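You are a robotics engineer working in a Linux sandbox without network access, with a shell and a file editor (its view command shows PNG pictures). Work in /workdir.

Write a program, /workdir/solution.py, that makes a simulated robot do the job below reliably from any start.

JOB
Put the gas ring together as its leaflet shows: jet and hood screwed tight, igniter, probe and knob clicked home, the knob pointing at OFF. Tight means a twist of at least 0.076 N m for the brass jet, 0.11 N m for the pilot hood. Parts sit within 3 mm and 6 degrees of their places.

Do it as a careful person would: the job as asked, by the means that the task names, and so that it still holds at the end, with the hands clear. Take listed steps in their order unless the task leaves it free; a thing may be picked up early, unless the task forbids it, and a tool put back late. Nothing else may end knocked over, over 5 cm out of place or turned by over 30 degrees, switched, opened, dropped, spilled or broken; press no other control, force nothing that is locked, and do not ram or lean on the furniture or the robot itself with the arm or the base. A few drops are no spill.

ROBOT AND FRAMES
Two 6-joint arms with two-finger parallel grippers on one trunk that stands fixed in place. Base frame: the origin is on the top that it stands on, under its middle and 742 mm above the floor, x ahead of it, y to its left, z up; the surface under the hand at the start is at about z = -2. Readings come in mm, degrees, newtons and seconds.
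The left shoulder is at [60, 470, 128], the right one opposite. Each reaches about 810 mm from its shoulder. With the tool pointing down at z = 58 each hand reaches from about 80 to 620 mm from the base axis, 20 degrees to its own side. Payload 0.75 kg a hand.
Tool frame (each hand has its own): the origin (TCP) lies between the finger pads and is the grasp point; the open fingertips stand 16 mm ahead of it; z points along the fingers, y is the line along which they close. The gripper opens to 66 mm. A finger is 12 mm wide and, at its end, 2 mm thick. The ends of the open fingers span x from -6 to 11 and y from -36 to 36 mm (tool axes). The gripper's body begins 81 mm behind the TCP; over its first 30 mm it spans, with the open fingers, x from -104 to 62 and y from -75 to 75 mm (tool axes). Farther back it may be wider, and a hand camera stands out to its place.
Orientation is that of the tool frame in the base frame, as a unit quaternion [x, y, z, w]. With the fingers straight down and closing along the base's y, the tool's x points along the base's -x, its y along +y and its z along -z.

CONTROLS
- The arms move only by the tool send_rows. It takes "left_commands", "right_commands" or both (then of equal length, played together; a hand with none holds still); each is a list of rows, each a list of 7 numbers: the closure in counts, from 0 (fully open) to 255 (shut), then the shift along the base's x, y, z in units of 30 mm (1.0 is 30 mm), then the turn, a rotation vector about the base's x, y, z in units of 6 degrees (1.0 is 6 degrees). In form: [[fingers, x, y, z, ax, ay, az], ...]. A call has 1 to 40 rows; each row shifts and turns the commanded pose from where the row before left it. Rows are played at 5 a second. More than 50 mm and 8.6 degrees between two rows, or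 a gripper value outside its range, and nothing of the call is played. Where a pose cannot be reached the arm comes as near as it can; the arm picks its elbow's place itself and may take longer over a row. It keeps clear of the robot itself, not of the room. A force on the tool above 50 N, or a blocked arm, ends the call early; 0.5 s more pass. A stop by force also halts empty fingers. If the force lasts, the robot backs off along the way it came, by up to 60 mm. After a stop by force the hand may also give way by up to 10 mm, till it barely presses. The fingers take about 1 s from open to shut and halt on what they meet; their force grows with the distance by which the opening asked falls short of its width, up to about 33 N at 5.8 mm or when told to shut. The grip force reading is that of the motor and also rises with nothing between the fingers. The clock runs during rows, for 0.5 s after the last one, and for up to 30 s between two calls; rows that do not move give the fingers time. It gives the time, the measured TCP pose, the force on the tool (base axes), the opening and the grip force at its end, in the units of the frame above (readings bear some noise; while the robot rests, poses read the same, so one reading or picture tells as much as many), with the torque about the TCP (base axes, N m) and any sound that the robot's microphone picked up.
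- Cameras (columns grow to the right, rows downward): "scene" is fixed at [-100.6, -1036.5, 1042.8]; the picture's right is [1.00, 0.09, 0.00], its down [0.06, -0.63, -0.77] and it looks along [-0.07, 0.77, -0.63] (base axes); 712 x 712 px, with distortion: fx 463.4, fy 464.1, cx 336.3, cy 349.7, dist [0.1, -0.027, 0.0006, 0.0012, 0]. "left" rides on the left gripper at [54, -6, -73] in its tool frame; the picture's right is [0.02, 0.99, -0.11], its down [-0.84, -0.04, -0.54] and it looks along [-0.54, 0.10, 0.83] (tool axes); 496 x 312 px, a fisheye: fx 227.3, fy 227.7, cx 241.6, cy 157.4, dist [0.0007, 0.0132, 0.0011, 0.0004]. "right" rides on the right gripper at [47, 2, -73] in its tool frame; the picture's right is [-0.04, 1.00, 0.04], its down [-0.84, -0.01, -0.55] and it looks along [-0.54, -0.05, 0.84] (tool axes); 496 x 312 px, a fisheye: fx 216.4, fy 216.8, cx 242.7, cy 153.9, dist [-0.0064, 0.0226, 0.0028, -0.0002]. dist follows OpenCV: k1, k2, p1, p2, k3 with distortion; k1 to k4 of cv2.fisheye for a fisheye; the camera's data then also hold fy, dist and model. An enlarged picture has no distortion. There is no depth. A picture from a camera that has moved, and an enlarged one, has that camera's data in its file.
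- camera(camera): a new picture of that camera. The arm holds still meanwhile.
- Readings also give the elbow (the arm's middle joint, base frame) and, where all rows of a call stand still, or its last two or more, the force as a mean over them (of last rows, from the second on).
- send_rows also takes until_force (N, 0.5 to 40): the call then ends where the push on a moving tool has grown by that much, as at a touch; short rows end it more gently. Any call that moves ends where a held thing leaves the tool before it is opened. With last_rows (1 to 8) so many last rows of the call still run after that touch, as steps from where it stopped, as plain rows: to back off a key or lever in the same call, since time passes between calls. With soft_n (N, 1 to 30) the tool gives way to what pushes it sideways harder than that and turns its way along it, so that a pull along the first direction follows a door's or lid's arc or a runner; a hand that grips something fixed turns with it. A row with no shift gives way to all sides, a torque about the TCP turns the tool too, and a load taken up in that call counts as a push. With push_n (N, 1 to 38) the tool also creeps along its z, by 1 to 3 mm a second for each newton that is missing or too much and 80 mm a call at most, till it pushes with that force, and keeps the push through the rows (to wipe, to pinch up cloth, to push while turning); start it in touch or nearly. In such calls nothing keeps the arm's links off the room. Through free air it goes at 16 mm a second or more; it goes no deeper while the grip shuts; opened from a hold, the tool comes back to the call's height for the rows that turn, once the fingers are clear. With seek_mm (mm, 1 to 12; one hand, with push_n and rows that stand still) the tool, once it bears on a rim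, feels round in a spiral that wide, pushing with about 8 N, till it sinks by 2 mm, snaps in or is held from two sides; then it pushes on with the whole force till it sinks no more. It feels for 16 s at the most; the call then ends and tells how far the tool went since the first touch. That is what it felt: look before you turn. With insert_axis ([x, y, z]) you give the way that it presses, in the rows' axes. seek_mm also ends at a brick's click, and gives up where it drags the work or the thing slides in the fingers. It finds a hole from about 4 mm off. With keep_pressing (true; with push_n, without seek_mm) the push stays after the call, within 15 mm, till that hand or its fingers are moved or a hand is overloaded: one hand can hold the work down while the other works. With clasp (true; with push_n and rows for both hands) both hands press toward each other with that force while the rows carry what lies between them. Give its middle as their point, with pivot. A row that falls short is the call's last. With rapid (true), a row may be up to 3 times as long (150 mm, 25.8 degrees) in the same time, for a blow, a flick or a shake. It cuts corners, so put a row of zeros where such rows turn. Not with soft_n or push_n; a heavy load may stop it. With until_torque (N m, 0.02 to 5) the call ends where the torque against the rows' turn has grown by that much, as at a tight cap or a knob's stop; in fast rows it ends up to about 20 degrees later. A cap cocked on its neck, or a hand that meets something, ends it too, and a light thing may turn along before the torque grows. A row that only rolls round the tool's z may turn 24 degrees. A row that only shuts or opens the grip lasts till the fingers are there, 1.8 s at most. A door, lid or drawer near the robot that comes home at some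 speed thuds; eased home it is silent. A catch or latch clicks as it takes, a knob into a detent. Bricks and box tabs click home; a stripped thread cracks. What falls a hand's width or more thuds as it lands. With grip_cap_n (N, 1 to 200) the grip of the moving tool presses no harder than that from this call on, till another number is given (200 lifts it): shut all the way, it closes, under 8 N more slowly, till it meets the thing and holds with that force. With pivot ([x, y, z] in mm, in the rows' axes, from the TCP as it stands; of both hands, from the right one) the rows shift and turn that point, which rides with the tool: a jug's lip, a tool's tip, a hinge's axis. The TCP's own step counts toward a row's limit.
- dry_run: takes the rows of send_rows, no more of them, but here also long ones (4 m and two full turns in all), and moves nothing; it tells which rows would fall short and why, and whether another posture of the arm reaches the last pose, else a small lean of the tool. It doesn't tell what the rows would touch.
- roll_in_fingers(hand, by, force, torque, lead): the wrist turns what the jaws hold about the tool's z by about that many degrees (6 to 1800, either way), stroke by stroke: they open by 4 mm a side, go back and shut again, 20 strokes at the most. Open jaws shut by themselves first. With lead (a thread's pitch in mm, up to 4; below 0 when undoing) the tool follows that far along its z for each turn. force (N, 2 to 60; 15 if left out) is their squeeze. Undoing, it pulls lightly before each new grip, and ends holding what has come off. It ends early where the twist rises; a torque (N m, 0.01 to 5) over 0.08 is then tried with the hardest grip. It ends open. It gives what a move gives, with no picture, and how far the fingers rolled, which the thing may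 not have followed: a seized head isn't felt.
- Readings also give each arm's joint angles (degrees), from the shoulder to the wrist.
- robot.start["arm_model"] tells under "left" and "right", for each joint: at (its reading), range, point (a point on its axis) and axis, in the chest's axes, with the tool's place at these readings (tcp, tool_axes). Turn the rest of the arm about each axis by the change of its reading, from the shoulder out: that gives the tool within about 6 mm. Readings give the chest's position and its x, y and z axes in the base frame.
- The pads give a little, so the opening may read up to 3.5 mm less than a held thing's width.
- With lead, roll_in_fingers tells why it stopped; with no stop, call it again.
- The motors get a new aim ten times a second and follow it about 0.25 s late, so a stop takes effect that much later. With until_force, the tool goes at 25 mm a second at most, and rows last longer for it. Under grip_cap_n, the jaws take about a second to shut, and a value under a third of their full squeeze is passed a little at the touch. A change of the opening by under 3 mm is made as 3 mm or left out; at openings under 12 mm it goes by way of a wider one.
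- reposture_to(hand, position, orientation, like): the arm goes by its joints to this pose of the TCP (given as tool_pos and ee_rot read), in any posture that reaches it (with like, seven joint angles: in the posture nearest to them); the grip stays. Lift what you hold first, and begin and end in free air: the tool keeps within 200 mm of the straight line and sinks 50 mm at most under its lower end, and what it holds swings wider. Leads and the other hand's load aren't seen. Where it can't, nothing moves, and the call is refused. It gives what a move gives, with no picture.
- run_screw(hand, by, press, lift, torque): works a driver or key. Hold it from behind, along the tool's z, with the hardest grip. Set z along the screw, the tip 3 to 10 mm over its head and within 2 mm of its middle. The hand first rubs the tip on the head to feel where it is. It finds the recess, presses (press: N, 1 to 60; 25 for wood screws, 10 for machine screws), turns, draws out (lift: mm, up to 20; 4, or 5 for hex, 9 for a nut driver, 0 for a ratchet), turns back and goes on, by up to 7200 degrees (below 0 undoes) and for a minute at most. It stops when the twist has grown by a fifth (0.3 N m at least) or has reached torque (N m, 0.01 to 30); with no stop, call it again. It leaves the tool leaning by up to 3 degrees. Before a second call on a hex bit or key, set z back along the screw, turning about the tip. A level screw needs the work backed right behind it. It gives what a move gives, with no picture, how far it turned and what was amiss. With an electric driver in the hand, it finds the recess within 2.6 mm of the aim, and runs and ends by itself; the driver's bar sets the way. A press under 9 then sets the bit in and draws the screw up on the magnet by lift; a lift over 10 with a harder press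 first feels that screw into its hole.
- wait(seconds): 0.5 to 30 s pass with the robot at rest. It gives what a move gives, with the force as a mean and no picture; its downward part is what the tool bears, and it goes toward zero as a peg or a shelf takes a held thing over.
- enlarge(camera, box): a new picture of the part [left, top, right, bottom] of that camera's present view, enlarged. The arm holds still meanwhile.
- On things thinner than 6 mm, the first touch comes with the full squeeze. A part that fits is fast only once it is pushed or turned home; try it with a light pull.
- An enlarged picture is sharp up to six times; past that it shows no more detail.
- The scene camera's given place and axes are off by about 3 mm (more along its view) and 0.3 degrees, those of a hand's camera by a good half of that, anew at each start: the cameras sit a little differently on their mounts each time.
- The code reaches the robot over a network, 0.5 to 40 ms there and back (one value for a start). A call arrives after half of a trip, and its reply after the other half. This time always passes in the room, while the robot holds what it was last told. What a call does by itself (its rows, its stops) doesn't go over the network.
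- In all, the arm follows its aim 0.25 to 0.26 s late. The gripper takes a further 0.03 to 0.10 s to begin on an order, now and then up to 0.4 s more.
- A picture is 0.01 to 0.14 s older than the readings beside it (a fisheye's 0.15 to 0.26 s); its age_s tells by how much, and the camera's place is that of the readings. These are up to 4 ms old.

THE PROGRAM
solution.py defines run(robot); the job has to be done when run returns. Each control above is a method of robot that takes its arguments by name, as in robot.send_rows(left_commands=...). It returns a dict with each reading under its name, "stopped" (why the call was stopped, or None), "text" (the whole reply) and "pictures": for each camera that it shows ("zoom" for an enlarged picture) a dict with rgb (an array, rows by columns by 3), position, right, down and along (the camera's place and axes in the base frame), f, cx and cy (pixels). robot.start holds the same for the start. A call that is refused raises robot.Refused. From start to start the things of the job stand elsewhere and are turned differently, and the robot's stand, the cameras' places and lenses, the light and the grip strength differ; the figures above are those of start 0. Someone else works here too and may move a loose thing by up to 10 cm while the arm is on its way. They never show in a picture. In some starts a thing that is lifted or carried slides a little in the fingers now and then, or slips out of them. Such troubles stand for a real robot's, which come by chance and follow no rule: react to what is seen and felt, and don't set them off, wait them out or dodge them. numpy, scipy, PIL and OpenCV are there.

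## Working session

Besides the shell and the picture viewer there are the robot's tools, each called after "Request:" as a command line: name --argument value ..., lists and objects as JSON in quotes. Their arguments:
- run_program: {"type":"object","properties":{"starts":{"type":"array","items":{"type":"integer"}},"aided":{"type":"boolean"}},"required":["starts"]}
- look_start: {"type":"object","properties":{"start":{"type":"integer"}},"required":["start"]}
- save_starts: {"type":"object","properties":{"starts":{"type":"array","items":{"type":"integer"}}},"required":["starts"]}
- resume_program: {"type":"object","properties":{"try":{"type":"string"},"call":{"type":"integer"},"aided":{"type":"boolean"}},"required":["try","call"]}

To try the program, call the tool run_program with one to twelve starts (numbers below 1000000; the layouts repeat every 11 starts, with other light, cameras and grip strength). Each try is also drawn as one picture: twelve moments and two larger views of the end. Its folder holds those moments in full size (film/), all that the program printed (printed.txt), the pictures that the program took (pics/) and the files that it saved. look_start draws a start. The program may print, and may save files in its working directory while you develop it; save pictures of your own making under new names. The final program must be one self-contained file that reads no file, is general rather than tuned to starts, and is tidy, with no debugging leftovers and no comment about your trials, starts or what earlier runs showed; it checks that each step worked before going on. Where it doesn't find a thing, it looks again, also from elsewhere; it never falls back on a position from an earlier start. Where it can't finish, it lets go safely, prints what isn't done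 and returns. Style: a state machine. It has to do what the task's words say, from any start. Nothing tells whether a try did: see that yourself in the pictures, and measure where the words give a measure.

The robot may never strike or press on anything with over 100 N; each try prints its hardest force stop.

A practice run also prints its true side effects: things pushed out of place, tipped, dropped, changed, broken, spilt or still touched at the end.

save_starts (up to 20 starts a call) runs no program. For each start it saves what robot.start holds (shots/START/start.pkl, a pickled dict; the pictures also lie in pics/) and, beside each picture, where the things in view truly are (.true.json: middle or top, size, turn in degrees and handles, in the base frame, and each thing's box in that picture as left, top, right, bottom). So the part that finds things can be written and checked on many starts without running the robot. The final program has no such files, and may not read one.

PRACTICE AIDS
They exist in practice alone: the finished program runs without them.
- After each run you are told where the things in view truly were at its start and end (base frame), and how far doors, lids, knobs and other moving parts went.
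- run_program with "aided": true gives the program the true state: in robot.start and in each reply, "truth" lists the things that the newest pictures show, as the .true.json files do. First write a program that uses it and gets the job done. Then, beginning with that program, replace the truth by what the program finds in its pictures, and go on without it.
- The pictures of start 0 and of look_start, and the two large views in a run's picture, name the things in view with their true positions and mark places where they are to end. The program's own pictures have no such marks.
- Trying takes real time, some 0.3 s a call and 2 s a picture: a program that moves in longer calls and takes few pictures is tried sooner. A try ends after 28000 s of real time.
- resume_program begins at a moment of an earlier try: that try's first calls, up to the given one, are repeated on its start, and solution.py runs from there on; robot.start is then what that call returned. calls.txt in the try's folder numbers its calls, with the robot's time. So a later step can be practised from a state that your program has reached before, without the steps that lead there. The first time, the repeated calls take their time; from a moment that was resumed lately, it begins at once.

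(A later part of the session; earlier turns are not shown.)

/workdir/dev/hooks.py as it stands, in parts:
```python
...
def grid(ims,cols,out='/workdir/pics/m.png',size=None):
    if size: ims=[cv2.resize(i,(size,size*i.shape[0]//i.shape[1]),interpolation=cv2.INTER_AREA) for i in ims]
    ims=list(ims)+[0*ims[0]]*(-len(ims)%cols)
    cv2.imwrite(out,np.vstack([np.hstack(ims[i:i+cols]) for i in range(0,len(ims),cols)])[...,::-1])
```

```bash
cd /workdir && cat src/c_vision.py src/e_plan.py
```

```text
# ------------------------------------------------------------------ vision

Fit = namedtuple("Fit", "pose score information")


def spread(pose, shifts, degrees, frame=None):
    """Covariance, in a thing's own axes, of its errors along and about the axes of a frame (upright by default)."""
    T = inv(pose) @ (shift(*pose[:3, 3]) if frame is None else frame)
    A = np.kron(np.eye(2), T[:3, :3])
    A[:3, 3:] = np.cross(T[:3, 3], T[:3, :3].T).T
    A *= np.r_[shifts, np.multiply(degrees, DEG)]
    return A @ A.T


def camera_pose(data):
    T = shift(*data["position"])
    T[:3, :3] = Rotation.from_matrix(np.c_[data["right"], data["down"], data["along"]]).as_matrix()
    return T


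class Picture:
    """An enlarged (pinhole) picture of a hand camera."""

    def __init__(self, data, arm):
        self.arm, self.camera_read = arm, camera_pose(data)
        self.f, self.centre = data["f"], np.array([data["cx"], data["cy"]])
        self.rgb = data["rgb"]
        self.fingers = finger_shape(arm.width)
        self.update()

    def smooth(self):
        return cv2.GaussianBlur(self.rgb.astype(np.float32) + 25, (0, 0), 0.8)

    def update(self):
        """Take the camera's pose from the arm's present calibration."""
        arm = self.arm
        self.tool = arm.tool_at(solve(arm.shoulder, self.camera_read @ inv(arm.given_mount)))
        self.camera = self.tool @ arm.mount
        self.view = inv(self.camera)

    def project(self, points):
        X = apply(self.view, points)
        return self.f * X[..., :2] / np.maximum(X[..., 2:], 1e-3) + self.centre

    def shows(self, points, screens=()):
        """Which points lie in the picture and are hidden neither by the fingers nor by a (shape, pose) screen."""
        pixels = self.project(points)
        shown = (pixels > 3).all(1) & (pixels < np.array(self.rgb.shape[1::-1]) - 4).all(1)
        for shape, pose in [(self.fingers, self.tool), *screens]:
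            back = inv(pose)
            shown[shown] = ~shape.hides((back @ self.camera)[:3, 3], apply(back, points[shown]), 0.4)
        return shown

    def samples(self, shape, pose, screens=()):
        """The visible edge points of a shape, their pixels and their normals in the picture."""
        eye = (inv(pose) @ self.camera)[:3, 3]
        points, directions, seen = shape.outline(eye)
        pixels = self.project(apply(pose, points))
        tangents = self.project(apply(pose, points + 0.01 * directions)) - pixels
        length = norm(tangents, axis=1)
        seen &= length * norm(points - eye, axis=1) > 0.002 * self.f
        seen[seen] = ~shape.hides(eye, points[seen], -0.08)
        seen[seen] = self.shows(apply(pose, points[seen]), screens)
        return points[seen], pixels[seen], tangents[seen, ::-1] * (-1, 1) / length[seen, None]

    def edges_near(self, pixels, normals, reach):
        """Offsets and strengths of the picture's edges along each normal."""
        steps = np.arange(-reach - 2, reach + 3)
        smooth, colour = self.smooth(), 0
        for aside in range(-2, 3):
            at = (pixels + aside * normals[:, ::-1] * (1, -1))[:, None] + steps[:, None] * normals[:, None]
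            colour += cv2.remap(smooth, at.astype(np.float32), None, cv2.INTER_LINEAR, borderMode=cv2.BORDER_REPLICATE)
        contrast = norm(np.log(colour[:, 3:-1] / colour[:, 1:-3]), axis=2)
        slope = norm(colour[:, 2:] - colour[:, :-2], axis=2)
        a, b, c = slope[:, :-2], slope[:, 1:-1], slope[:, 2:]
        peak = (b > a) & (b >= c) & (contrast > 0.05)
        offsets = steps[2:-2] + np.where(peak, 0.5 * (a - c) / np.minimum(a - 2 * b + c, -1e-9), 0)
        return offsets, peak * contrast ** 2 / (contrast ** 2 + 0.15 ** 2)

    def fit(self, shape, prior, covariance, start=None, screens=(), reach=12):
        """Draw a shape's edges onto the picture's, by soft matches that are narrowed step by step."""
        pose, pull = prior if start is None else start, inv(covariance)
        stages = ((reach, reach / np.array([2, 2, 3, 3, 4])), (6, (2.5, 2, 1.5, 1.5, 1.2)), (3, (1, 0.9, 0.8, 0.8)))
        for span, sigmas in stages:
            points, pixels, normals = self.samples(shape, pose, screens)
            if len(points) < 8:
                return Fit(prior, 0.0, pull)
            offsets, strength = self.edges_near(pixels, normals, span)
            for sigma in sigmas:
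                gaps = offsets - ((self.project(apply(pose, points)) - pixels) * normals).sum(1, keepdims=True)
                match = strength * np.exp(-0.5 * (gaps / sigma) ** 2)
                total = match.sum(1) + 1e-9
                weight = total / (total + 0.15)
                T = self.view @ pose
                X = apply(T, points)
                slope = (np.c_[normals, -(normals * X[:, :2]).sum(1) / X[:, 2]] * self.f / X[:, 2:]) @ T[:3, :3]
                J = np.c_[slope, np.cross(points, slope)] / sigma
                information = J.T @ (J * weight[:, None]) + pull
                push = J.T @ (weight * (match * gaps).sum(1) / total / sigma) - pull @ log(inv(prior) @ pose)
                pose = pose @ exp(np.linalg.solve(information, push))
        return Fit(pose, weight.sum() / (len(weight) + 4), information)

    CELL = 3

    @cached_property
    def edge_maps(self):
        """Coarse maps of edge strength for twelve directions."""
        gx, gy = (cv2.Sobel(np.log(self.smooth()), cv2.CV_32F, i, 1 - i) / 4 for i in (1, 0))
        a, b, power = (gx * gx - gy * gy).sum(2), 2 * (gx * gy).sum(2), (gx * gx + gy * gy).sum(2) + 1e-9
        maps = []
        for k in np.arange(12, dtype=np.float32) * np.pi / 6:
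            edge = np.maximum((a * np.cos(k) + b * np.sin(k)) / power, 0) ** 3 * power / (power + 0.12 ** 2)
            edge = cv2.dilate(edge, np.ones((self.CELL, self.CELL)))[::self.CELL, ::self.CELL]
            maps.append(cv2.GaussianBlur(edge, (0, 0), 0.7))
        return np.array(maps)

    @cached_property
    def tints(self):
        """Coarse maps of log(red / green), log(blue / green) and log(green)."""
        levels = np.log(cv2.GaussianBlur(self.rgb.astype(np.float32) + 10, (0, 0), 1.3))[::self.CELL, ::self.CELL]
        return np.dstack([levels[..., ::2] - levels[..., 1:2], levels[..., 1]])

    def cells(self, points):
        """Rows and columns of points in the coarse maps."""
        pixels = np.clip(np.round(self.project(points) / self.CELL), 0, np.array(self.tints.shape[1::-1]) - 1).astype(int)
        return pixels[..., 1], pixels[..., 0]

    @cached_property
    def clear(self):
        """A coarse map of where neither a finger nor the picture's border is."""
        mask = np.zeros(self.tints.shape[:2], np.uint8)
        mask[1:-1, 1:-1] = 1
        for hull in self.fingers.hulls:
            corners = np.clip(self.project(apply(self.tool, hull[:12])) / self.CELL, -9000, 9000)
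            cv2.fillConvexPoly(mask, cv2.convexHull(corners.astype(np.int32)), 0)
        return mask > 0

    def share(self, colour, points):
        """How many of the points (..., n, 3) have that colour."""
        at = self.cells(points)
        tints = self.tints[at] - self.arm.table_tint
        return (((tints > colour[0]) & (tints < colour[1])).all(-1) & self.clear[at]).mean(-1)

    def halo(self, points, margin=4.0):
        """Points just outside the outline that these points have in the picture."""
        ray = points.mean(0) - self.camera[:3, 3]
        ways = np.cross(ray, circle(1, 0, 14) @ self.camera[:3, :3].T)
        ways /= norm(ways, axis=1, keepdims=True)
        return points[(points @ ways.T).argmax(0)] + margin * ways

    def vote(self, shape, pose, shifts, screens=()):
        """The best of these shifts of a shape by its outline: (score, pose)."""
        points, _, normals = self.samples(shape, shift(*shifts.mean(0)) @ pose, screens)
        some = slice(None, None, len(points) // 150 + 1)
        directions = np.round(np.arctan2(normals[some, 1], normals[some, 0]) * 12 / np.pi).astype(int) % 12
        at = self.cells(apply(pose, points[some]) + shifts[:, None])
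        votes = (self.edge_maps[directions, *at] * self.clear[at]).sum(1) / (len(directions) + 10)
        return votes.max(), shift(*shifts[votes.argmax()]) @ pose

    def search(self, shape, poses, reach_mm, screens=()):
        """Slide a shape's outlines over the picture; gives (score, pose) for each pose, the best first."""
        r = min(int(reach_mm * self.f / norm((poses[0] - self.camera)[:3, 3]) / self.CELL) + 1, 90)
        maps = np.pad(self.edge_maps, ((0, 0), (r, r + 1), (r, r + 1)))
        found = []
        for pose in poses:
            _, pixels, normals = self.samples(shape, pose, screens)
            votes = np.zeros((2 * r + 1, 2 * r + 1), np.float32)
            directions = np.round(np.arctan2(normals[:, 1], normals[:, 0]) * 12 / np.pi).astype(int) % 12
            for (x, y), k in zip(np.round(pixels / self.CELL).astype(int), directions):
                votes += maps[k, y:y + 2 * r + 1, x:x + 2 * r + 1]
            step = (np.array(np.unravel_index(votes.argmax(), votes.shape))[::-1] - r) * self.CELL
            depth = apply(self.view @ pose, [shape.middle])[0, 2]
            found.append((votes.max() / (len(pixels) + 10), shift(*self.camera[:3, :2] @ step * depth / self.f) @ pose))
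        return sorted(found, key=lambda item: -item[0])

    def match(self, kind, guesses, reach_mm, shifts, degrees, frame=None, screens=()):
        """The best fit of a part near some guesses, of which the first is the likeliest."""
        poses = [guess @ spin for guess in guesses for spin in kind.spins]
        first = self.search(kind.marked, poses[:len(kind.spins)], reach_mm, screens)[:2]
        others = self.search(kind.marked, poses[len(kind.spins):], reach_mm, screens)[:3] if len(guesses) > 1 else []
        fits = []
        for k, (_, start) in enumerate(first + others):
            prior = min(poses, key=lambda pose: norm(pose[:3, :3] - start[:3, :3]))
            fit = self.fit(kind.marked, prior, spread(prior, shifts, degrees, frame), start, screens, 9)
            fits.append((fit.score + 0.03 * (k < len(first)), fit))
        best = max(fits, key=lambda item: item[0])[1]
        if kind.round:
            spin = inv(best.pose) @ guesses[0]
            best = best._replace(pose=best.pose @ turn(2, np.arctan2(spin[1, 0] - spin[0, 1], spin[0, 0] + spin[1, 1])))
        return best

    def detail(self, points):
        """Pixels per mm on some points; 0 where the picture does not show them."""
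        X = apply(self.view, points).mean(0)
        return (self.clear[self.cells(points)].mean() > 0.7) * self.f / np.sqrt(norm(X) * abs(X[2]))


def table_tint(pictures):
    """The table is the greenest large thing in view."""
    tints = np.vstack([picture.tints[picture.clear] for picture in pictures])
    rough = np.median(tints[tints[:, 0] < np.percentile(tints[:, 0], 20)], axis=0)
    return np.median(tints[abs(tints - rough)[:, :2].max(1) < 0.06], axis=0)


def best_pictures(pictures, points, count):
    """The pictures that show some points best, each from another place."""
    rays = [picture.camera[:3, 3] - points.mean(0) for picture in pictures]
    merits = [picture.detail(points) * np.sqrt(abs(ray[2]) / norm(ray)) for picture, ray in zip(pictures, rays)]
    chosen = []
    for i in np.argsort(merits)[::-1]:
        if merits[i] > max(0.5, 0.45 * max(merits)) and all(norm(rays[i] - rays[k]) > 20 for k in chosen):
            chosen.append(i)
    return [pictures[i] for i in chosen[:count]]


def locate(picture, shape, guess, reach_mm):
    """Fit a large shape whose pose is known only roughly."""
    poses = [guess @ rz(a) @ shift(z=z) for a in range(-9, 10, 3) for z in (-14, 0, 14)]
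    starts = [pose for _, pose in picture.search(shape, poses, reach_mm)[:3]]
    for _ in range(2):
        best = max((picture.fit(shape, T, spread(T, [20] * 3, [8] * 3)) for T in starts), key=lambda fit: fit.score)
        starts = [best.pose]
    return best


def find_body(shape, pictures):
    """The best fit of the body in pictures whose cameras need not be calibrated."""
    deck = box(np.linspace(-82, 148, 7), (-84, -48, 48, 84), (DECK,))
    around = np.vstack([box((-125, 190), (-60, 0, 60), (10,)), box((-50, 32, 115), (-125, 125), (10,))])
    grid, headings = box(range(40, 620, 15), range(-450, 620, 15), (0,)), rz(range(0, 180, 10))
    guesses = []
    for picture in pictures:
        merits = np.array([picture.share(CREAM, apply(T, deck) + grid[:, None])
                           + picture.share(TABLE, apply(T, around) + grid[:, None]) / 2 for T in headings])
        i, k = np.unravel_index(merits.argmax(), merits.shape)
        pose = shift(*grid[k]) @ headings[i]
        guesses.append((merits.max() * min(1, picture.detail(apply(pose, deck)) + 0.5), picture, pose))
    guesses.sort(key=lambda guess: -guess[0])
    return max((locate(picture, shape, pose @ flip, 40) for _, picture, pose in guesses[:5]
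                for flip in (WORLD, shift(66) @ rz(180))), key=lambda fit: fit.score)


PATCH = box(range(-24, 24, 2), range(-24, 24, 2), (0,))


def candidates(kind, pictures, patches, attitudes, grounds):
    """Places on some patches with the colour and outline of a part: (votes, pose, picture), the best first."""
    hits = []
    for patch in patches:
        for picture in best_pictures(pictures, patch + PATCH[::35] + kind.shape.middle * UP, 3):
            if not picture.share(kind.colour, apply(shift(*patch) @ attitudes[0], kind.core) + PATCH[::5, None]).any():
                continue
            for pose in shift(*patch) @ attitudes:
                shifts = PATCH[picture.share(kind.colour, apply(pose, kind.core) + PATCH[:, None]) > 0.55]
                halos = picture.halo(apply(pose, kind.shape.corners)) + shifts[:, None]
                shifts = shifts[sum(picture.share(colour, halos) for colour in grounds) > 0.25]
                if len(shifts):
                    hits.append((*picture.vote(kind.shape, pose, shifts), picture))
    return sorted(hits, key=lambda hit: -hit[0])


def confirm(kind, pose, pictures, grounds, screens):
    """Try a part's pose on those pictures in which nothing hides it; gives their scores and a better pose."""
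    scores = []
    for picture in pictures:
        if picture.shows(apply(pose, kind.core), screens).mean() < 0.6:
            continue
        start = picture.search(kind.shape, [pose], 5, screens)[0][1]
        fit = picture.fit(kind.shape, pose, spread(pose, (5, 5, 0.5), (0.5, 0.5, 5)), start, screens, 6)
        pose = fit.pose if fit.score > 0.4 else pose
        halo = picture.halo(apply(fit.pose, kind.shape.corners))
        scores.append(fit.score * min(1, 0.3 + picture.share(kind.colour, apply(fit.pose, kind.core)))
                      * min(1, 0.55 + 0.6 * sum(picture.share(colour, halo) for colour in grounds)))
    return scores, pose


def detect(kind, pictures, patches, attitudes, grounds, screens, tries):
    """Look for a kind of part that lies on surfaces of some colours; gives (score, pose), the best first."""
    found, tried = [], []
    for _, pose, picture in candidates(kind, pictures, patches, attitudes, grounds):
        fresh = sum(norm(pose[:3, 3] - other) < 14 for other in tried) < 2
        if len(found) < tries and fresh and picture.shows(apply(pose, kind.core), screens).mean() > 0.6:
            tried.append(pose[:3, 3])
            views = [picture, *best_pictures(pictures, apply(pose, kind.shape.corners), 3)[::-1]]
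            scores, pose = confirm(kind, pose, views, grounds, screens)
            found.append((sum(scores) / max(len(scores), 2.2), pose))
    return sorted(found, key=lambda item: -item[0])
# ---------------------------------------------------------------- planning

STAND_OFF = 42.0  # of the hand before it goes in for a grasp
REACH = 590.0  # from the shoulder to the wrist, while travelling
LEAFLET_SLOPE = 1.75  # it leans back on a stand at the table's far side


def disc(radius):
    return cv2.getStructuringElement(cv2.MORPH_ELLIPSE, (2 * radius + 1,) * 2)


class Terrain:
    """A height map of the table, with copies that are grown sideways by rising margins."""

    CELL, CORNER, SIZE = 2.0, np.array([-200, -760]), np.array([520, 800])

    def __init__(self, chart, hulls):
        heights = np.maximum(chart, self.paint(hulls), dtype=np.float32)
        self.maps = np.array([cv2.dilate(heights, disc(radius)).ravel() for radius in (0, 1, 2, 4, 8)])

    @classmethod
    def cells(cls, points):
        return np.clip(np.round((points[..., :2] - cls.CORNER) / cls.CELL), 0, cls.SIZE - 1).astype(np.int32)

    @classmethod
    def places(cls):
        return np.dstack([*(np.indices(cls.SIZE) * cls.CELL + cls.CORNER[:, None, None]), np.zeros(cls.SIZE)])

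    @classmethod
    def paint(cls, hulls):
        heights = np.full(cls.SIZE, -99, np.float32)
        for hull in sorted(hulls, key=lambda corners: corners[:, 2].max()):
            cv2.fillConvexPoly(heights, cv2.convexHull(cls.cells(hull)[:, ::-1].copy()), hull[:, 2].max())
        return heights

    @classmethod
    def uncharted(cls):
        """What is allowed for before the table has been looked at."""
        return np.clip(LEAFLET_SLOPE * (cls.places()[..., 0] - 490), 100, 260).astype(np.float32)

    @classmethod
    def carve(cls, pictures, table, known, racked):
        """Chart the things that have no model: wherever a picture shows bare table, the line of sight is free."""
        places = cls.places()
        heights = np.full(cls.SIZE, 110, np.float32)
        for z in (0, 12, 25, 40, 60, 85):
            unsure = heights > z
            free = sum(p.share(TABLE, places[unsure, None] + (table + z) * UP) for p in pictures)
            heights[unsure] = np.where(free > (z > 0), z, heights[unsure])
        heights = cv2.medianBlur(heights, 5)
        x, bare = places[..., 0], heights == 0
        near, far = np.where(bare, x, 999).min(0), np.where(bare, x, 0).max(0)
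        wall = np.percentile(far[bare.any(0)], 85)
        far = ndimage.minimum_filter1d(ndimage.median_filter(np.where(far > 440, far, wall), 61), 25)
        heights[(x < near) | (cv2.dilate(cls.paint(known), disc(5)) > table)] = 0
        if racked:
            rack = cls.paint([np.vstack(racked)]) > table
            heights[rack] = np.minimum(heights[rack], 20)
        heights = np.minimum(heights, 4 * cls.CELL * cv2.distanceTransform((heights > 0).astype(np.uint8), cv2.DIST_L2, 5))
        heights = cv2.morphologyEx(heights, cv2.MORPH_OPEN, disc(5))
        beyond = np.where(far < wall - 90, np.minimum(LEAFLET_SLOPE * (x - far), 260), 900)
        return np.where(x > wall + 30, 900, np.where(x > far, beyond, heights)).astype(np.float32)

    def crowding(self, points):
        """A cost for each cloud of points: 0 with ample room, infinite in collision."""
        index = self.cells(points) @ (self.SIZE[1], 1)
        touched = sum((points[..., 2] < heights[index]).any(-1) for heights in self.maps)
        return np.array([0, 0.4, 1.5, 3, 6, np.inf])[touched]


def hold_costs(arm, tools, opening, lift, terrain):
    """What it costs to take or leave a part at each of these tool poses."""
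    lean = angle_deg(tools[..., :3, 2], -UP)
    glance = angle_deg((tools @ arm.mount)[..., :3, 2], -UP)
    cost = arm.strain(tools) + arm.strain(tools @ shift(z=-STAND_OFF)) / 2 + arm.strain(shift(z=lift) @ tools) / 2
    cost += np.where(lean > 56, np.inf, lean / 25 + (lean / 35) ** 2) + np.maximum(glance - 40, 0) / 15
    able = np.isfinite(cost)
    cost[able] += terrain.crowding(apply(tools[able], hand_skin(opening)))
    return cost


def raised(arm, T, height, reach):
    """Joint angles for the tool pose lifted to that height, and drawn in till the wrist is within reach."""
    if height <= T[2, 3] and reach == REACH:
        return arm.joints(T)
    T = shift(z=height - T[2, 3]) @ T
    wrist = T[:3, 3] - HAND * T[:3, 2] - arm.shoulder
    excess = max(0, 1 - np.sqrt(max(reach ** 2 - wrist[2] ** 2, 200 ** 2)) / norm(wrist[:2]))
    return np.clip(arm.joints(shift(*-excess * wrist[:2]) @ T), LOWER_LIMITS - 5 * DEG, UPPER_LIMITS + 2 * DEG)


def between(a, b, n):
    """Joint angles from a to b in about n steps, the first and the last half as long."""
    return a + np.r_[(np.arange(n) + 0.5) / n, 1][:, None] * (b - a)


def find_path(arm, goal, terrain, load):
    """Joint angles that take the hand, and the points load (tool frame), up and over to above a pose."""
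    skin = np.vstack([hand_skin(20)[::2], hand_skin(66)[::2], load])
    low = max(arm.tool[2, 3], goal[2, 3])
    options = []
    for reach, height in itertools.product((REACH, 420), np.arange(low, max(low, 290) + 1, 15)):
        vias = [raised(arm, T, height, r) for T, r in ((arm.tool, REACH), (arm.tool, reach), (goal, reach), (goal, REACH))]
        path, cost = list(arm.line(arm.tool, arm.tool_at(vias[0]), 25)), 0
        for a, b in zip(vias, vias[1:]):
            if (a != b).any():
                n = int(max(norm((arm.tool_at(b) - arm.tool_at(a))[:3, 3]) / 38, abs(b - a).max() / (8 * DEG))) + 1
                path += list(between(a, b, n))
                cost = max(cost, terrain.crowding(apply(arm.tool_at(between(a, b, 3 * n)), skin) - 11 * UP).max())
        options.append((cost, -height, path))
        if cost < 1:
            break
    return min(options, key=lambda option: option[:2])[2]


def viewpoints(arm, point, distances, terrain):
    """Tool poses, clear of everything, from which the camera sees a point over its fingers."""
    cameras = np.array([shift(*point) @ rz(heading) @ ry(180 - slant) @ rz(roll) @ shift(z=-distance) @ rx(-12)
                        for heading in range(0, 360, 45) for slant in (12, 30, 46)
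                        for roll in range(0, 360, 45) for distance in distances])
    tools = cameras @ inv(arm.mount)
    tools = tools[(arm.strain(tools) < 0.6) & (angle_deg(tools[:, :3, 2], -UP) < 48)]
    return tools[terrain.crowding(apply(tools, hand_skin(66)[::3]) - 25 * UP) == 0]


def varied(arm, tools, count):
    """Some of these tool poses whose joint angles differ widely, in the order of the wrist's roll."""
    q = arm.joints(tools) * (2, 2, 2, 1.5, 1.5, 0.8)
    gap = norm(q - arm.q * (2, 2, 2, 1.5, 1.5, 0.8), axis=1)
    chosen = []
    for _ in range(min(count, len(tools))):
        chosen.append(gap.argmax())
        gap = np.minimum(gap, norm(q - q[chosen[-1]], axis=1))
    return tools[sorted(chosen, key=lambda i: -q[i, 5] * np.copysign(1, arm.q[5]))]


def resight(picture, shape, body, scale):
    """Fit the nominal body where it looks as the true one should by the present calibration."""
    picture.update()
    expected = picture.view @ body
    expected[:3, 3] /= scale
    return locate(picture, shape, picture.camera @ expected, 8)


def calibrate(arms, sightings, body):
    """Find the arms' joint offsets and camera mounts from sightings (picture, fit) of the nominal body.

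    Gives the body's pose and scale, and the root mean square of the weighted residuals.
    """
    least = max(0.5, 0.85 * np.median([fit.score for _, fit in sightings] or [0]))
    sightings = [(picture, picture.view @ fit.pose, fit.information) for picture, fit in sightings if fit.score > least]
    if any(sum(picture.arm is arm for picture, _, _ in sightings) < 3 for arm in arms):
        raise Trouble("too few pictures show the body")
    noise = np.diag(np.r_[[0.25] * 3, [0.06 * DEG] * 3] ** 2)
    weights = [inv(np.linalg.cholesky(inv(information) + noise)) for _, _, information in sightings]
    sigma = np.r_[[2.5 * DEG] * 6, [2.0] * 3, [0.25 * DEG] * 3, [1.5] * 3, [0.5 * DEG] * 3]
    for arm in arms:
        arm.given_mount = exp(np.mean(arm.mounts_read, axis=0))
    heading = np.arctan2(body[1, 0], body[0, 0])

    def adopt(x):
        for arm, errors in zip(arms, x[5:].reshape(2, 18) * sigma):
            arm.offsets, arm.mount = errors[:6], arm.given_mount @ exp(errors[6:12])
            arm.stand = shift(*arm.shoulder) @ exp(errors[12:]) @ shift(*-arm.shoulder)
        return shift(*(body[:2, 3] + 40 * x[:2]), 10 * x[2]) @ turn(2, heading + 0.2 * x[3]), 1 + 0.06 * x[4]

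    def residuals(x):
        pose, scale = adopt(x)
        out = []
        for (picture, seen, _), weight in zip(sightings, weights):
            picture.update()
            expected = picture.view @ pose
            expected[:3, 3] /= scale
            out.append(weight @ log(inv(seen) @ expected))
        return np.r_[np.ravel(out), x]

    best = least_squares(residuals, np.zeros(41), loss="soft_l1", f_scale=2.0).x
    return *adopt(best), np.sqrt(np.mean(residuals(best) ** 2))
```

```bash
cd /workdir && cat dev/hooks.py; ls runs/025_start1 | grep -v fit | head -30; wc runs/025_start*/log.txt
```

```text
import sys,pickle,os,re,time,traceback,json
sys.path.insert(0,'/workdir/dev')
import main
from main import *
np.set_printoptions(precision=2,suppress=True,linewidth=200)
N=[0]
def draw(pic,shape,pose,screens=(),im=None,col=(0,255,255)):
    if im is None: im=np.ascontiguousarray((255*(pic.rgb/255)**.6).astype(np.uint8))
    P,u,n=pic.samples(shape,pose,screens);t=n[:,::-1]*(1,-1)
    for a,b in zip(u-1.5*t,u+1.5*t): cv2.line(im,tuple(np.round(a*16).astype(int)),tuple(np.round(b*16).astype(int)),col,1,cv2.LINE_AA,4)
    return im
def err(A,B): return log(inv(A)@B)/np.r_[1,1,1,DEG,DEG,DEG]
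main.err=err
def hook_fits():
    old=Picture.fit;oldm=Picture.match;last=[]
    def show(self,shape,r,screens,who):
        im=draw(self,shape,r.pose,screens);N[0]+=1
        cv2.putText(im,'%d %s %.2f'%(N[0],who,r.score),(4,22),0,.8,(255,255,0),2)
        cv2.imwrite('fit%03d.jpg'%N[0],im[...,::-1]);print('#%d'%N[0],end='')
    def fit(self,shape,prior,cov,start=None,screens=(),*a,**k):
        r=old(self,shape,prior,cov,start,screens,*a,**k);who=sys._getframe(1).f_code.co_name
        if who=='match': last.append((shape,r,screens))
        elif who.startswith('see') or who=='find_body_again': show(self,shape,r,screens,who)
        return r
    def match(self,*a,**k):
        last.clear();r=oldm(self,*a,**k);show(self,*[l for l in last if l[1].score==r.score][0],sys._getframe(1).f_code.co_name)
        return r
    Picture.fit=fit;Picture.match=match
Picture.__getstate__=lambda s:{k:v for k,v in s.__dict__.items() if k not in('edge_maps','tints','clear')}
NAMES={'air collar':('collar',18.6),'burner dish':('dish',11.2),'burner cross':('cross',21.3),'burner head':('head',8.9),'pan support':('support',43.5),'brass jet':('jet',7.5),'pilot hood':('hood',6.9),'spark igniter':('igniter',26.7),'flame probe':('probe',26.7),'gas knob':('knob',10.9)}
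def truth_of(start):
    import glob
    seen={}
    for f in glob.glob(f'/workdir/shots/{start}/pics/*.true.json'):
        d=json.load(open(f));d=d if isinstance(d,list) else d.get('things',d)
        for t in d: seen[(t['name'],tuple(round(x) for x in t['centre']))]=t
    return list(seen.values())
def load_truth(job,things,parts=True):
    for t in things:
        T=shift(*t['centre'])@rz(t['yaw']);s=job.scale
        if t['name']=='gas ring body':
            if not parts: job.body=T@shift(-32.6,-7.5,-27.1)
        elif t['name'] in NAMES and parts:
            n,h=NAMES[t['name']];job.loose.append(Part(job.kinds[n],T@shift(20.6*s*(n=='support'),0,-h*s)@rz(90*(n=='knob'))))
def extra(r):
    return [l for l in r['text'].split('\n') if not re.match('(time|left_|right_|chest|left joints|right joints)',l)]
class Spy:
    def __init__(s,robot,keep=True):
        s.r=robot;s.start=robot.start;s.Refused=robot.Refused;s.n=0;s.last=robot.start;s.f=open('rec.pkl','wb') if keep else None;s.dump(('start',{},robot.start))
    def dump(s,x):
        if s.f: pickle.dump(x,s.f);s.f.flush()
    def __getattr__(s,name):
        def call(**k):
            r=getattr(s.r,name)(**k);s.n+=1;s.dump((name,k,r))
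            if name!='enlarge':
                s.last=r;e=extra(r)
                if e: print('      [%d %s]'%(s.n,name),e)
            return r
        return call
def records(run):
    f=open(f'/workdir/runs/{run}/rec.pkl','rb')
    while True:
        try: yield pickle.load(f)
        except (EOFError,pickle.UnpicklingError): return
class Replay:
    Refused=RuntimeError
    def __init__(s,run): s.it=records(run);s.start=next(s.it)[2];s.n=0
    def __getattr__(s,name):
        def call(**k):
            n,_,r=next(s.it);s.n+=1;assert n==name,(n,name,s.n)
            return r
        return call
def which(robot):
    for s in range(20):
        d=pickle.load(open(f'/workdir/shots/{s}/start.pkl','rb'))
        if norm(np.subtract(d['left_tool_pos'],robot.start['left_tool_pos']))<1: return s
def quiet(f):
    def run(robot):
        out=sys.stdout;sys.stdout=open('log.txt','w',buffering=1)
        try: f(robot)
        except SystemError: print('\n-')
        except Exception: traceback.print_exc(file=sys.stdout)
        sys.stdout=out;print(''.join(l[:200] for l in open('log.txt').readlines()[-2:]))
    return run
class P(pickle.Pickler):
    def persistent_id(s,o):
        if type(o) in(float,int,str,tuple): return None
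        if isinstance(o,(Spy,Replay)): return 'robot'
        if isinstance(o,Kind): return o.name
def save_state(job,state,n):
    d=dict(job.__dict__)
    if state.__name__ not in('take_stock','calibrate'): d['pictures']=[]
    with open('state%d.pkl'%n,'wb') as f:
        pickle.dump(job.scene.scale,f);P(f).dump((d,state.__name__))
    if d['pictures']: os.link('state%d.pkl'%n,'stock%d.pkl'%n);os.remove('state%d.pkl'%n)
def load_state(robot,run,n,base='state'):
    job=Job.__new__(Job);f=open(f'/workdir/runs/{run}/{base}{n}.pkl','rb');scale=pickle.load(f);kinds=kinds_of(scale)
    class U(pickle.Unpickler):
        def persistent_load(s,i): return robot if i=='robot' else kinds[i]
    d,name=U(f).load();job.__dict__.update(d)
    if robot is not None: robot.n=n
    return job,name
kinds_of=cache(make_kinds)
T0=time.time()
def trace(job,state):
    r=job.robot;print('>',state.__name__,r.n,r.last['time'],round(time.time()-T0));save_state(job,state,r.n)
    if UNTIL[0](job,state): raise SystemError('until')
UNTIL=[lambda job,state:False]
Job.trace=trace
def states_of(run):
    import glob
    return sorted(int(f.split('state')[-1][:-4]) for f in glob.glob(f'/workdir/runs/{run}/state*.pkl'))
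def pics_of(run,first=None):
    S=states_of(run);n0=S[0] if first is None else first;job=None
    for i,(name,k,r) in enumerate(records(run)):
        n=n0+i
        if name=='enlarge' and job:
            yield n,state,job,Picture(r['pictures']['zoom'],job.arms[k['camera']=='right'])
        elif job:
            for a in job.arms: a.note(r)
        if n in S: job,state=load_state(None,run,n)
def ortho(p,T,half,res=.1):
    a=np.arange(-half,half,res);X,Y=np.meshgrid(a,-a)
    u=p.project(apply(T,np.stack([X,Y,0*X],-1).reshape(-1,3))).reshape(len(a),len(a),2).astype(np.float32)
    return cv2.remap(p.rgb,u,None,cv2.INTER_LINEAR)
def grid(ims,cols,out='/workdir/pics/m.png',size=None):
    if size: ims=[cv2.resize(i,(size,size*i.shape[0]//i.shape[1]),interpolation=cv2.INTER_AREA) for i in ims]
    ims=list(ims)+[0*ims[0]]*(-len(ims)%cols)
    cv2.imwrite(out,np.vstack([np.hstack(ims[i:i+cols]) for i in range(0,len(ims),cols)])[...,::-1])
calls.txt
film
film.png
log.txt
pics
printed.txt
rec.pkl
solution.py
state0.pkl
state1018.pkl
state1024.pkl
state1031.pkl
state1041.pkl
state1060.pkl
state1066.pkl
state1072.pkl
state1082.pkl
state1100.pkl
state1106.pkl
state1112.pkl
state1122.pkl
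state1140.pkl
state1146.pkl
state1153.pkl
state1163.pkl
state1172.pkl
state1178.pkl
state1181.pkl
state1187.pkl
state1197.pkl
   611   5856  31008 runs/025_start1/log.txt
   755   7271  39150 runs/025_start13/log.txt
   272   2331  13292 runs/025_start18/log.txt
  1290  12569  67769 runs/025_start3/log.txt
  2928  28027 151219 total
```

```bash
cd /workdir && cat runs/025_start18/log.txt | cut -c1-170 | sed -n 1,272p | grep -v "stiff" | head -230
```

```text
> survey 0 0.0 0
> calibrate 122 69.1 65
   calibrated [1.03 0.54] [0.74 0.71 0.71 0.76 0.75 0.72 0.76 0.76 0.74 0.77 0.76 0.75 0.72 0.75 0.76 0.71]
   calibrated [1.03 0.54] [0.74 0.71 0.71 0.76 0.75 0.72 0.76 0.76 0.74 0.77 0.76 0.75 0.72 0.75 0.76 0.71] [224.85 178.49  -4.27  -0.    -0.    -1.67]
> take_stock 180 171.8 146
   found dish 0.47 [244.66 402.22  -4.19   0.09] OK
   found cross 0.61 [477.51 387.83  -2.64   1.45] OK
   found collar 0.68 [412.35 457.34  -4.29   0.09] OK
   found support 0.69 [ 292.41 -158.23    3.19   -1.61] OK
   found support 0.66 [ 340.52 -159.63    2.86   -1.61] OK
   found support 0.66 [ 436.69 -163.88    2.59   -1.61] OK
   found support 0.65 [ 388.6  -161.72    3.42   -1.6 ] OK
   found support 0.53 [576.58 626.71   3.23   0.61] 
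   found support 0.51 [ 578.04 -525.31    3.28   -0.04] 
   found support 0.44 [679.65 281.34   3.19  -0.15] 
   found support 0.43 [ 655.82 -528.77    3.23   -0.05] 
   found support 0.42 [622.2  280.21   3.26   2.99] 
   found support 0.41 [ 637.18 -551.08    3.31   -0.04] 
   found support 0.41 [601.72 283.22   3.18   2.98] 
   found support 0.4 [625.04 280.     3.3    2.99] 
   found support 0.4 [659.46 273.6    3.67   2.91] 
   found support 0.38 [635.27 268.44   3.18  -0.21] 
   found knob 0.79 [443.3  -16.63  -4.64   0.  ] OK
   found probe 0.73 [ 422.71 -212.19    3.92   -0.07] OK
   found igniter 0.66 [ 324.48 -222.2     4.5    -0.  ] OK
   found igniter 0.39 [573.07 -45.46   5.02  -0.  ] 
   found igniter 0.39 [ 524.32 -543.53    4.44   -0.14] 
   found igniter 0.38 [567.4   -4.62   4.87   0.  ] 
   found head 0.61 [435.24 205.27  -4.5   -0.03] OK
   found head 0.61 [455.68  59.87  -4.75  -0.04] OK
   found head 0.59 [477.16 170.51  -4.48   0.11] OK
   found head 0.53 [ 130.57 -283.6    -4.18   -0.03] OK
   found hood 0.66 [ 490.21 -221.39   -4.42    0.01] OK
   found jet 0.68 [ 200.12 -184.59   -5.03   -0.11] OK
   review dish 0.47 [0.6  0.58 0.64]
   review cross 0.61 [0.54 0.64 0.63]
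   review collar 0.68 [0.69 0.65]
   review support 0.69 [0.73 0.72 0.59]
   review support 0.66 [0.71 0.74 0.47]
   review support 0.66 [0.71 0.54 0.66]
   review support 0.65 [0.56 0.73 0.73]
   review knob 0.79 [0.79 0.78 0.79]
   review probe 0.73 [0.75 0.73 0.69]
   review igniter 0.66 [0.61 0.68 0.68]
   review head 0.61 [0.6  0.64 0.55]
   review head 0.61 [0.57 0.6  0.66]
   review head 0.59 [0.55 0.62 0.61]
   review head 0.53 [0.24 0.66]
   review hood 0.66 [0.63 0.65 0.72]
   review jet 0.68 [0.77 0.44 0.75]
   found head 0.53 [ 130.57 -283.6    -4.18   -0.03] OK
> plan 205 234.4 446
PLAN jet 0 cost 6.4 R to None False lean 1 [ 200.12 -184.59   -5.03] [120.   -50.    -4.27]
> approach 205 234.4 446
#1   part 0.76 1.0 [ 0.56 -0.11 -0.39 -0.06  0.3   0.  ]
#2   part 0.74 0.93 [-0.08 -0.1   0.37 -0.4   0.13  0.  ]
> take 213 272.3 461
   at part 0.2 [ 0.57 -0.43 -0.2   0.03  0.03  0.18] [1.6 0.3 3.9]
#3   held 0.73 16.7 [-0.37  0.11 -0.01 -0.18 -0.34 -0.  ]
> carry 228 283.1 468
> set_down 229 285.2 470
#4   held 0.78 16.7 [-0.04  0.01  0.05 -0.12 -0.13 -0.  ]
   set [ 0.34  1.67 -1.13  0.27 -0.14 -0.14] [-1.3  1.4 10.8]
> release 242 294.3 478
> plan 250 300.2 481
PLAN jet 0 cost 0.4 L to 0 True lean 0 [120.88 -47.83  -5.24] [224.85 178.49  43.85]
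> approach 250 300.2 481
#5   part 0.75 1.0 [-0.76  0.03 -0.4  -0.23  0.11 -0.  ]
#6   part 0.72 1.0 [ 0.31 -0.22  0.09 -0.11  0.07 -0.  ]
> take 258 315.8 489
   at part 0.5 [-0.39  1.55 -0.49 -0.21 -0.16  0.22] [-1.4  9.6  0.6]
#7   held 0.77 16.6 [ 0.24  0.28 -0.15 -0.05 -0.03 -0.  ]
> carry 277 329.8 498
> seat 278 333.9 503
#8   held 0.79 16.5 [-0.05  0.01  0.11 -0.07  0.01 -0.  ]
#9   body 0.79 [-0.03  0.12 -0.06  0.01  0.01  0.05]
#10   base 0.79 [ 0.   -0.   -0.    0.01  0.    0.  ]
   entry [-0.58  0.71  7.96 -0.32  0.04 -0.14] [ 0.9 -1.3  4.2]
   down [ 0.7   0.53  2.09  0.25 -0.01 -0.3 ] [-3.4  6.5 14.4] set()
#11   held 0.79 16.5 [-0.05  0.02 -0.2  -0.   -0.32  0.  ]
   SEAT jet [0.97 2.29 0.42 0.  ]
> fasten 291 341.9 511
   stroke [ 5  7 -1  4  3  6  4 -1 -2  0  0  3  2  2  0  5  4  5  5] [0.84 0.36 0.7  0.  ] [-2.5  0.7  5.8]
> release 310 359.9 530
> plan 317 365.1 533
PLAN jet 0 cost 0.8 L to 0 True lean 1 [224.15 178.3   44.15] [224.97 178.51  43.79]
> approach 317 365.1 533
#12   part 0.68 1.0 [ 0.26 -0.99  0.48 -0.7  -0.3   0.  ]
#13   part 0.74 0.93 [-0.09  0.15  0.05 -0.32  0.26  0.  ]
> take 324 377.8 539
   at part 0.2 [ 0.23  0.09 -0.15  0.08 -0.06 -0.02] [ 0.3 -2.5  4. ]
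#14   held 0.78 16.9 [-0.    0.29 -0.3  -0.   -0.11 -0.  ]
> fasten 334 384.9 545
   stroke [-1  8 -3  0 -3  0 -3  2  0 -3  0 -1 -1 -1 -2  3 -6  0  2] [ 1.17 -0.02  0.34  0.  ] [-0.1  1.1  1.1]
> release 354 403.3 565
> plan 360 407.9 567
PLAN jet 0 cost 0.8 L to 0 True lean 0 [223.85 178.86  43.77] [224.97 178.51  43.79]
> approach 360 407.9 567
#15   part 0.72 1.0 [-0.87  0.01  0.33  0.38  0.16 -0.  ]
#16   part 0.67 1.0 [ 0.08 -0.17 -0.1   0.24 -0.27  0.  ]
> take 367 420.6 574
   at part -0.1 [ 0.06 -0.48  0.06 -0.15 -0.1   0.08] [ 1.8 -1.2  5.3]
#17   held 0.77 17.2 [-0.15  0.33  0.07  0.05 -0.68 -0.  ]
> fasten 377 427.7 578
   stroke [ 3  5 -5  2 -3  2 -1  0 -3 -5  1 -1 -4 -3  6 -1 -4 -1  6] [ 0.96 -1.39  0.82  0.  ] [-2.3  4.6  1.2]
> release 397 446.4 599
> plan 403 450.9 602
PLAN jet 0 cost 0.8 L to 0 True lean 1 [224.02 178.62  42.4 ] [224.97 178.51  43.79]
> approach 403 450.9 602
#18   part 0.72 0.93 [-0.71  0.76  0.77  1.13  0.5  -0.  ]
#19   part 0.7 0.93 [ 0.4  -0.13  0.67 -0.04 -0.29 -0.  ]
> take 410 463.6 608
   at part -0.3 [ 0.37  0.42  0.27 -0.14  0.19 -0.04] [ 0.8 -1.8  4.3]
#20   held 0.78 17.1 [-0.43  0.23  0.72 -0.02 -1.26 -0.  ]
> fasten 421 471.4 613
   tight? [0.25 0.26 0.23]
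> release 432 480.1 622
> check 439 485.3 624
#21   body 0.71 [-0.22  0.02 -0.01  0.03 -0.01  0.01]
#22   base 0.71 [-0.    0.   -0.    0.03 -0.    0.  ]
#23   part 0.67 0.93 [-0.13 -0.29 -0.98  0.46 -0.11 -0.  ]
   CHECK jet [ 0.32 -0.98  0.47  0.  ] []
> plan 442 486.3 626
PLAN igniter 1 cost 6.0 R to None False lean 0 [ 324.48 -222.2     4.5 ] [120.   -50.    -4.34]
> approach 442 486.3 626
#24   part 0.64 1.0 [-0.13 -0.11  1.93  0.13  0.2   0.  ]
#25   part 0.64 1.0 [-0.2   0.01 -0.05 -0.01 -0.05  0.  ]
> take 450 500.3 634
   at part -0.8 [ 0.96 -0.5   0.81  0.16 -0.07  0.27] [-1.   1.3  4.3]
#26   held 0.63 10.4 [-0.31  0.13  0.47  0.07  0.38 -0.  ]
> carry 466 511.8 642
> set_down 468 516.7 646
#27   held 0.63 10.4 [-0.06 -0.1   0.18  0.16  0.06 -0.  ]
   set [ 1.29  0.67  0.41  0.36 -0.36 -0.29] [-0.4  2.7 12. ]
> release 480 525.0 653
> plan 488 530.9 657
PLAN igniter 1 cost 0.0 L to 1 True lean 0 [120.39 -48.66  -4.03] [204.82 203.5   36.39]
> approach 488 530.9 657
#28   part 0.62 1.0 [-0.55  0.23  0.77  0.46 -0.11 -0.  ]
#29   part 0.65 1.0 [ 0.4  -0.08 -0.3  -0.03  0.03  0.  ]
> take 496 548.0 666
   at part -1.2 [-1.13  0.52  1.23 -0.16 -0.01 -0.12] [ 0.9 -6.   2. ]
#30   held 0.58 10.4 [ 0.01  0.21  0.25  0.45  0.29 -0.  ]
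> carry 509 557.4 673
> seat 511 562.4 676
#31   held 0.61 10.4 [-0.41  0.04  0.7   0.02  0.48  0.  ]
#32   body 0.74 [ 0.3  -0.03 -0.05  0.    0.   -0.  ]
#33   base 0.74 [ 0. -0. -0.  0.  0. -0.]
   entry [-1.17 -0.38  7.23 -0.11 -0.17 -0.19] [ 0.1 -1.7  3.7]
      [523 send_rows] ['heard: snap']
   down [ 0.66 -0.3   0.32  0.04 -0.25 -0.08] [ 1.  -2.1 17.8] {'snap'}
#34   held 0.46 10.4 [ 3.83 -0.55 -1.03  0.83  6.08  0.04]
   SEAT igniter [5.67 0.98 5.89 0.  ]
#35   held 0.39 10.6 [ 1.51  0.62 -0.69 -0.27  1.33  0.06]
#36   body 0.2 [-1.27  3.55 -0.   -0.   -0.   -0.29]
#37   body 0.19 [-0.91  3.15 -0.05  0.   -0.   -1.37]
seat: the body is not where it was
> recover 536 578.0 695
#38   body again 0.23 [-16.89  20.98   0.15   0.01   0.01  -4.43]
      [541 send_rows] ['stopped in row 14 (left hand): the held thing left the tool; the commanded pose is now the measured one']
recover: the left arm was stopped: stopped in row 14 (left hand): the held thing left the tool; the commanded pose is now the measured one
> recover 541 589.1 710
> search 542 590.0 710
   review knob 0.79 [0.8 0.8]
   found igniter 0.38 [668.5  -25.56   3.43  -0.  ] 
   found igniter 0.44 [613.13 -16.11   8.95   1.14] 
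   found igniter 0.42 [598.08 -14.61   9.17   1.15] 
   found igniter 0.41 [ 602.39 -131.59    9.53    0.96] 
   found igniter 0.41 [ 595.   -129.17    9.39    0.96] 
   found igniter 0.4 [658.05 -20.7    8.95  -1.3 ] 
   found igniter 0.38 [517.64 -45.97   8.75   2.16] 
> survey 566 615.7 764
      [567 send_rows] ['heard: pop']
> take_stock 689 721.4 893
   review dish 0.62 [0.59]
   review cross 0.64 [0.63 0.64 0.64]
   review collar 0.67 [0.72 0.66 0.66]
   review support 0.73 [0.72 0.73 0.52]
   review support 0.72 [0.57 0.73 0.63]
   review support 0.69 [0.78 0.7  0.54]
   review support 0.73 [0.58 0.72 0.74]
   review knob 0.8 [0.77 0.8  0.8 ]
   review probe 0.74 [0.75 0.75 0.71]
   review head 0.62 [0.62 0.57 0.61]
   review head 0.63 [0.6  0.6  0.46]
   review head 0.61 [0.52 0.61 0.59]
   review hood 0.68 [0.66 0.68 0.68]
   review head 0.53 [0.3  0.65]
   found igniter 0.43 [572.11 -49.93   4.7    0.03] 
   found igniter 0.4 [ 135.61 -290.22    4.63   -0.  ] 
   found igniter 0.43 [ 360.18 -672.42    1.66    2.16] 
   found igniter 0.42 [ 369.43 -618.39    1.14   -0.03] 
   found igniter 0.42 [ 309.28 -679.05    1.84    2.04] 
   found igniter 0.41 [ 328.25 -619.98    1.33   -0.23] 
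   found igniter 0.4 [ 327.09 -620.66    1.05   -0.17] 
   found igniter 0.39 [ 360.21 -672.44    1.82    2.16] 
   found igniter 0.39 [ 369.88 -617.71    1.49   -0.05] 
   found igniter 0.41 [565.83 -39.61   2.99  -0.  ] 
   found igniter 0.39 [563.59 -92.33   3.22   0.  ] 
   found igniter 0.39 [563.53 -92.53   3.19   0.  ] 
   found igniter 0.39 [565.02 -38.7    2.9    0.01] 
   found igniter 0.53 [602.68 -61.58   9.07  -0.09] OK
   found igniter 0.43 [592.56 -82.4    9.07  -0.08] 
   found igniter 0.43 [624.69 -31.88   8.88  -0.08] 
   found igniter 0.42 [587.93 -27.76   8.71   2.13] 
   found igniter 0.42 [588.19 -24.89   8.87   2.15] 
   found igniter 0.42 [ 586.16 -146.59    8.94    2.18] 
   found igniter 0.41 [593.06 -82.81   9.04  -0.09] 
   found igniter 0.39 [587.1   42.85   8.82  -0.24] 
   review dish 0.62 [0.59]
   review cross 0.64 [0.63 0.64 0.64]
   review collar 0.69 [0.72 0.66 0.66]
   review support 0.73 [0.72 0.73 0.52]
   review support 0.68 [0.57 0.73 0.63]
   review support 0.74 [0.78 0.7  0.54]
   review support 0.73 [0.58 0.72 0.74]
   review knob 0.8 [0.77 0.8  0.8 ]
   review probe 0.75 [0.75 0.75 0.71]
   review head 0.61 [0.62 0.57 0.61]
   review head 0.6 [0.6  0.6  0.46]
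   review head 0.6 [0.52 0.61 0.59]
   review hood 0.68 [0.66 0.68 0.68]
   review head 0.48 [0.62 0.54 0.65]
   review igniter 0.53 [0.26 0.39 0.68]
   review dish 0.62 [0.59]
   review cross 0.64 [0.63 0.64 0.64]
   review collar 0.69 [0.72 0.66 0.66]
   review support 0.73 [0.72 0.73 0.52]
   review support 0.68 [0.57 0.73 0.63]
   review support 0.74 [0.78 0.7  0.54]
```

```bash
cd /workdir && cat tools/mont.py; python3 tools/mont.py 2>&1 | head -3; python3 -c "
import sys; sys.path.insert(0,'dev')
from hooks import *
grid([cv2.imread('runs/025_start18/fit%03d.jpg'%i)[...,::-1] for i in (31,34,35)],3)"
```

```text
import sys
from PIL import Image, ImageDraw
def mont(files,out='/workdir/pics/m.png',cols=3,size=None,rot=0):
    ims=[Image.open(f).convert('RGB') for f in files]
    if rot: ims=[i.rotate(rot,expand=True) for i in ims]
    if size: ims=[i.resize((size,int(i.height*size/i.width)),Image.LANCZOS) for i in ims]
    w=max(i.width for i in ims);h=max(i.height for i in ims)
    cols=min(cols,len(ims))
    W=Image.new('RGB',(cols*w,((len(ims)+cols-1)//cols)*h))
    d=ImageDraw.Draw(W)
    for k,i in enumerate(ims):
        W.paste(i,((k%cols)*w,(k//cols)*h))
        p=files[k].split('/')
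        d.text(((k%cols)*w+2,(k//cols)*h+2),(p[-3] if len(p)>2 and p[-2]=='pics' else p[-2] if len(p)>1 else '')+' '+p[-1],fill=(255,255,0))
    W.save(out)
if __name__=='__main__':
    import argparse
    a=argparse.ArgumentParser();a.add_argument('f',nargs='+');a.add_argument('-c',type=int,default=3);a.add_argument('-s',type=int);a.add_argument('-r',type=int,default=0);a.add_argument('-o',default='/workdir/pics/m.png')
    a=a.parse_args();mont(a.f,a.o,a.c,a.s,a.r)
usage: mont.py [-h] [-c C] [-s S] [-r R] [-o O] f [f ...]
mont.py: error: the following arguments are required: f
```

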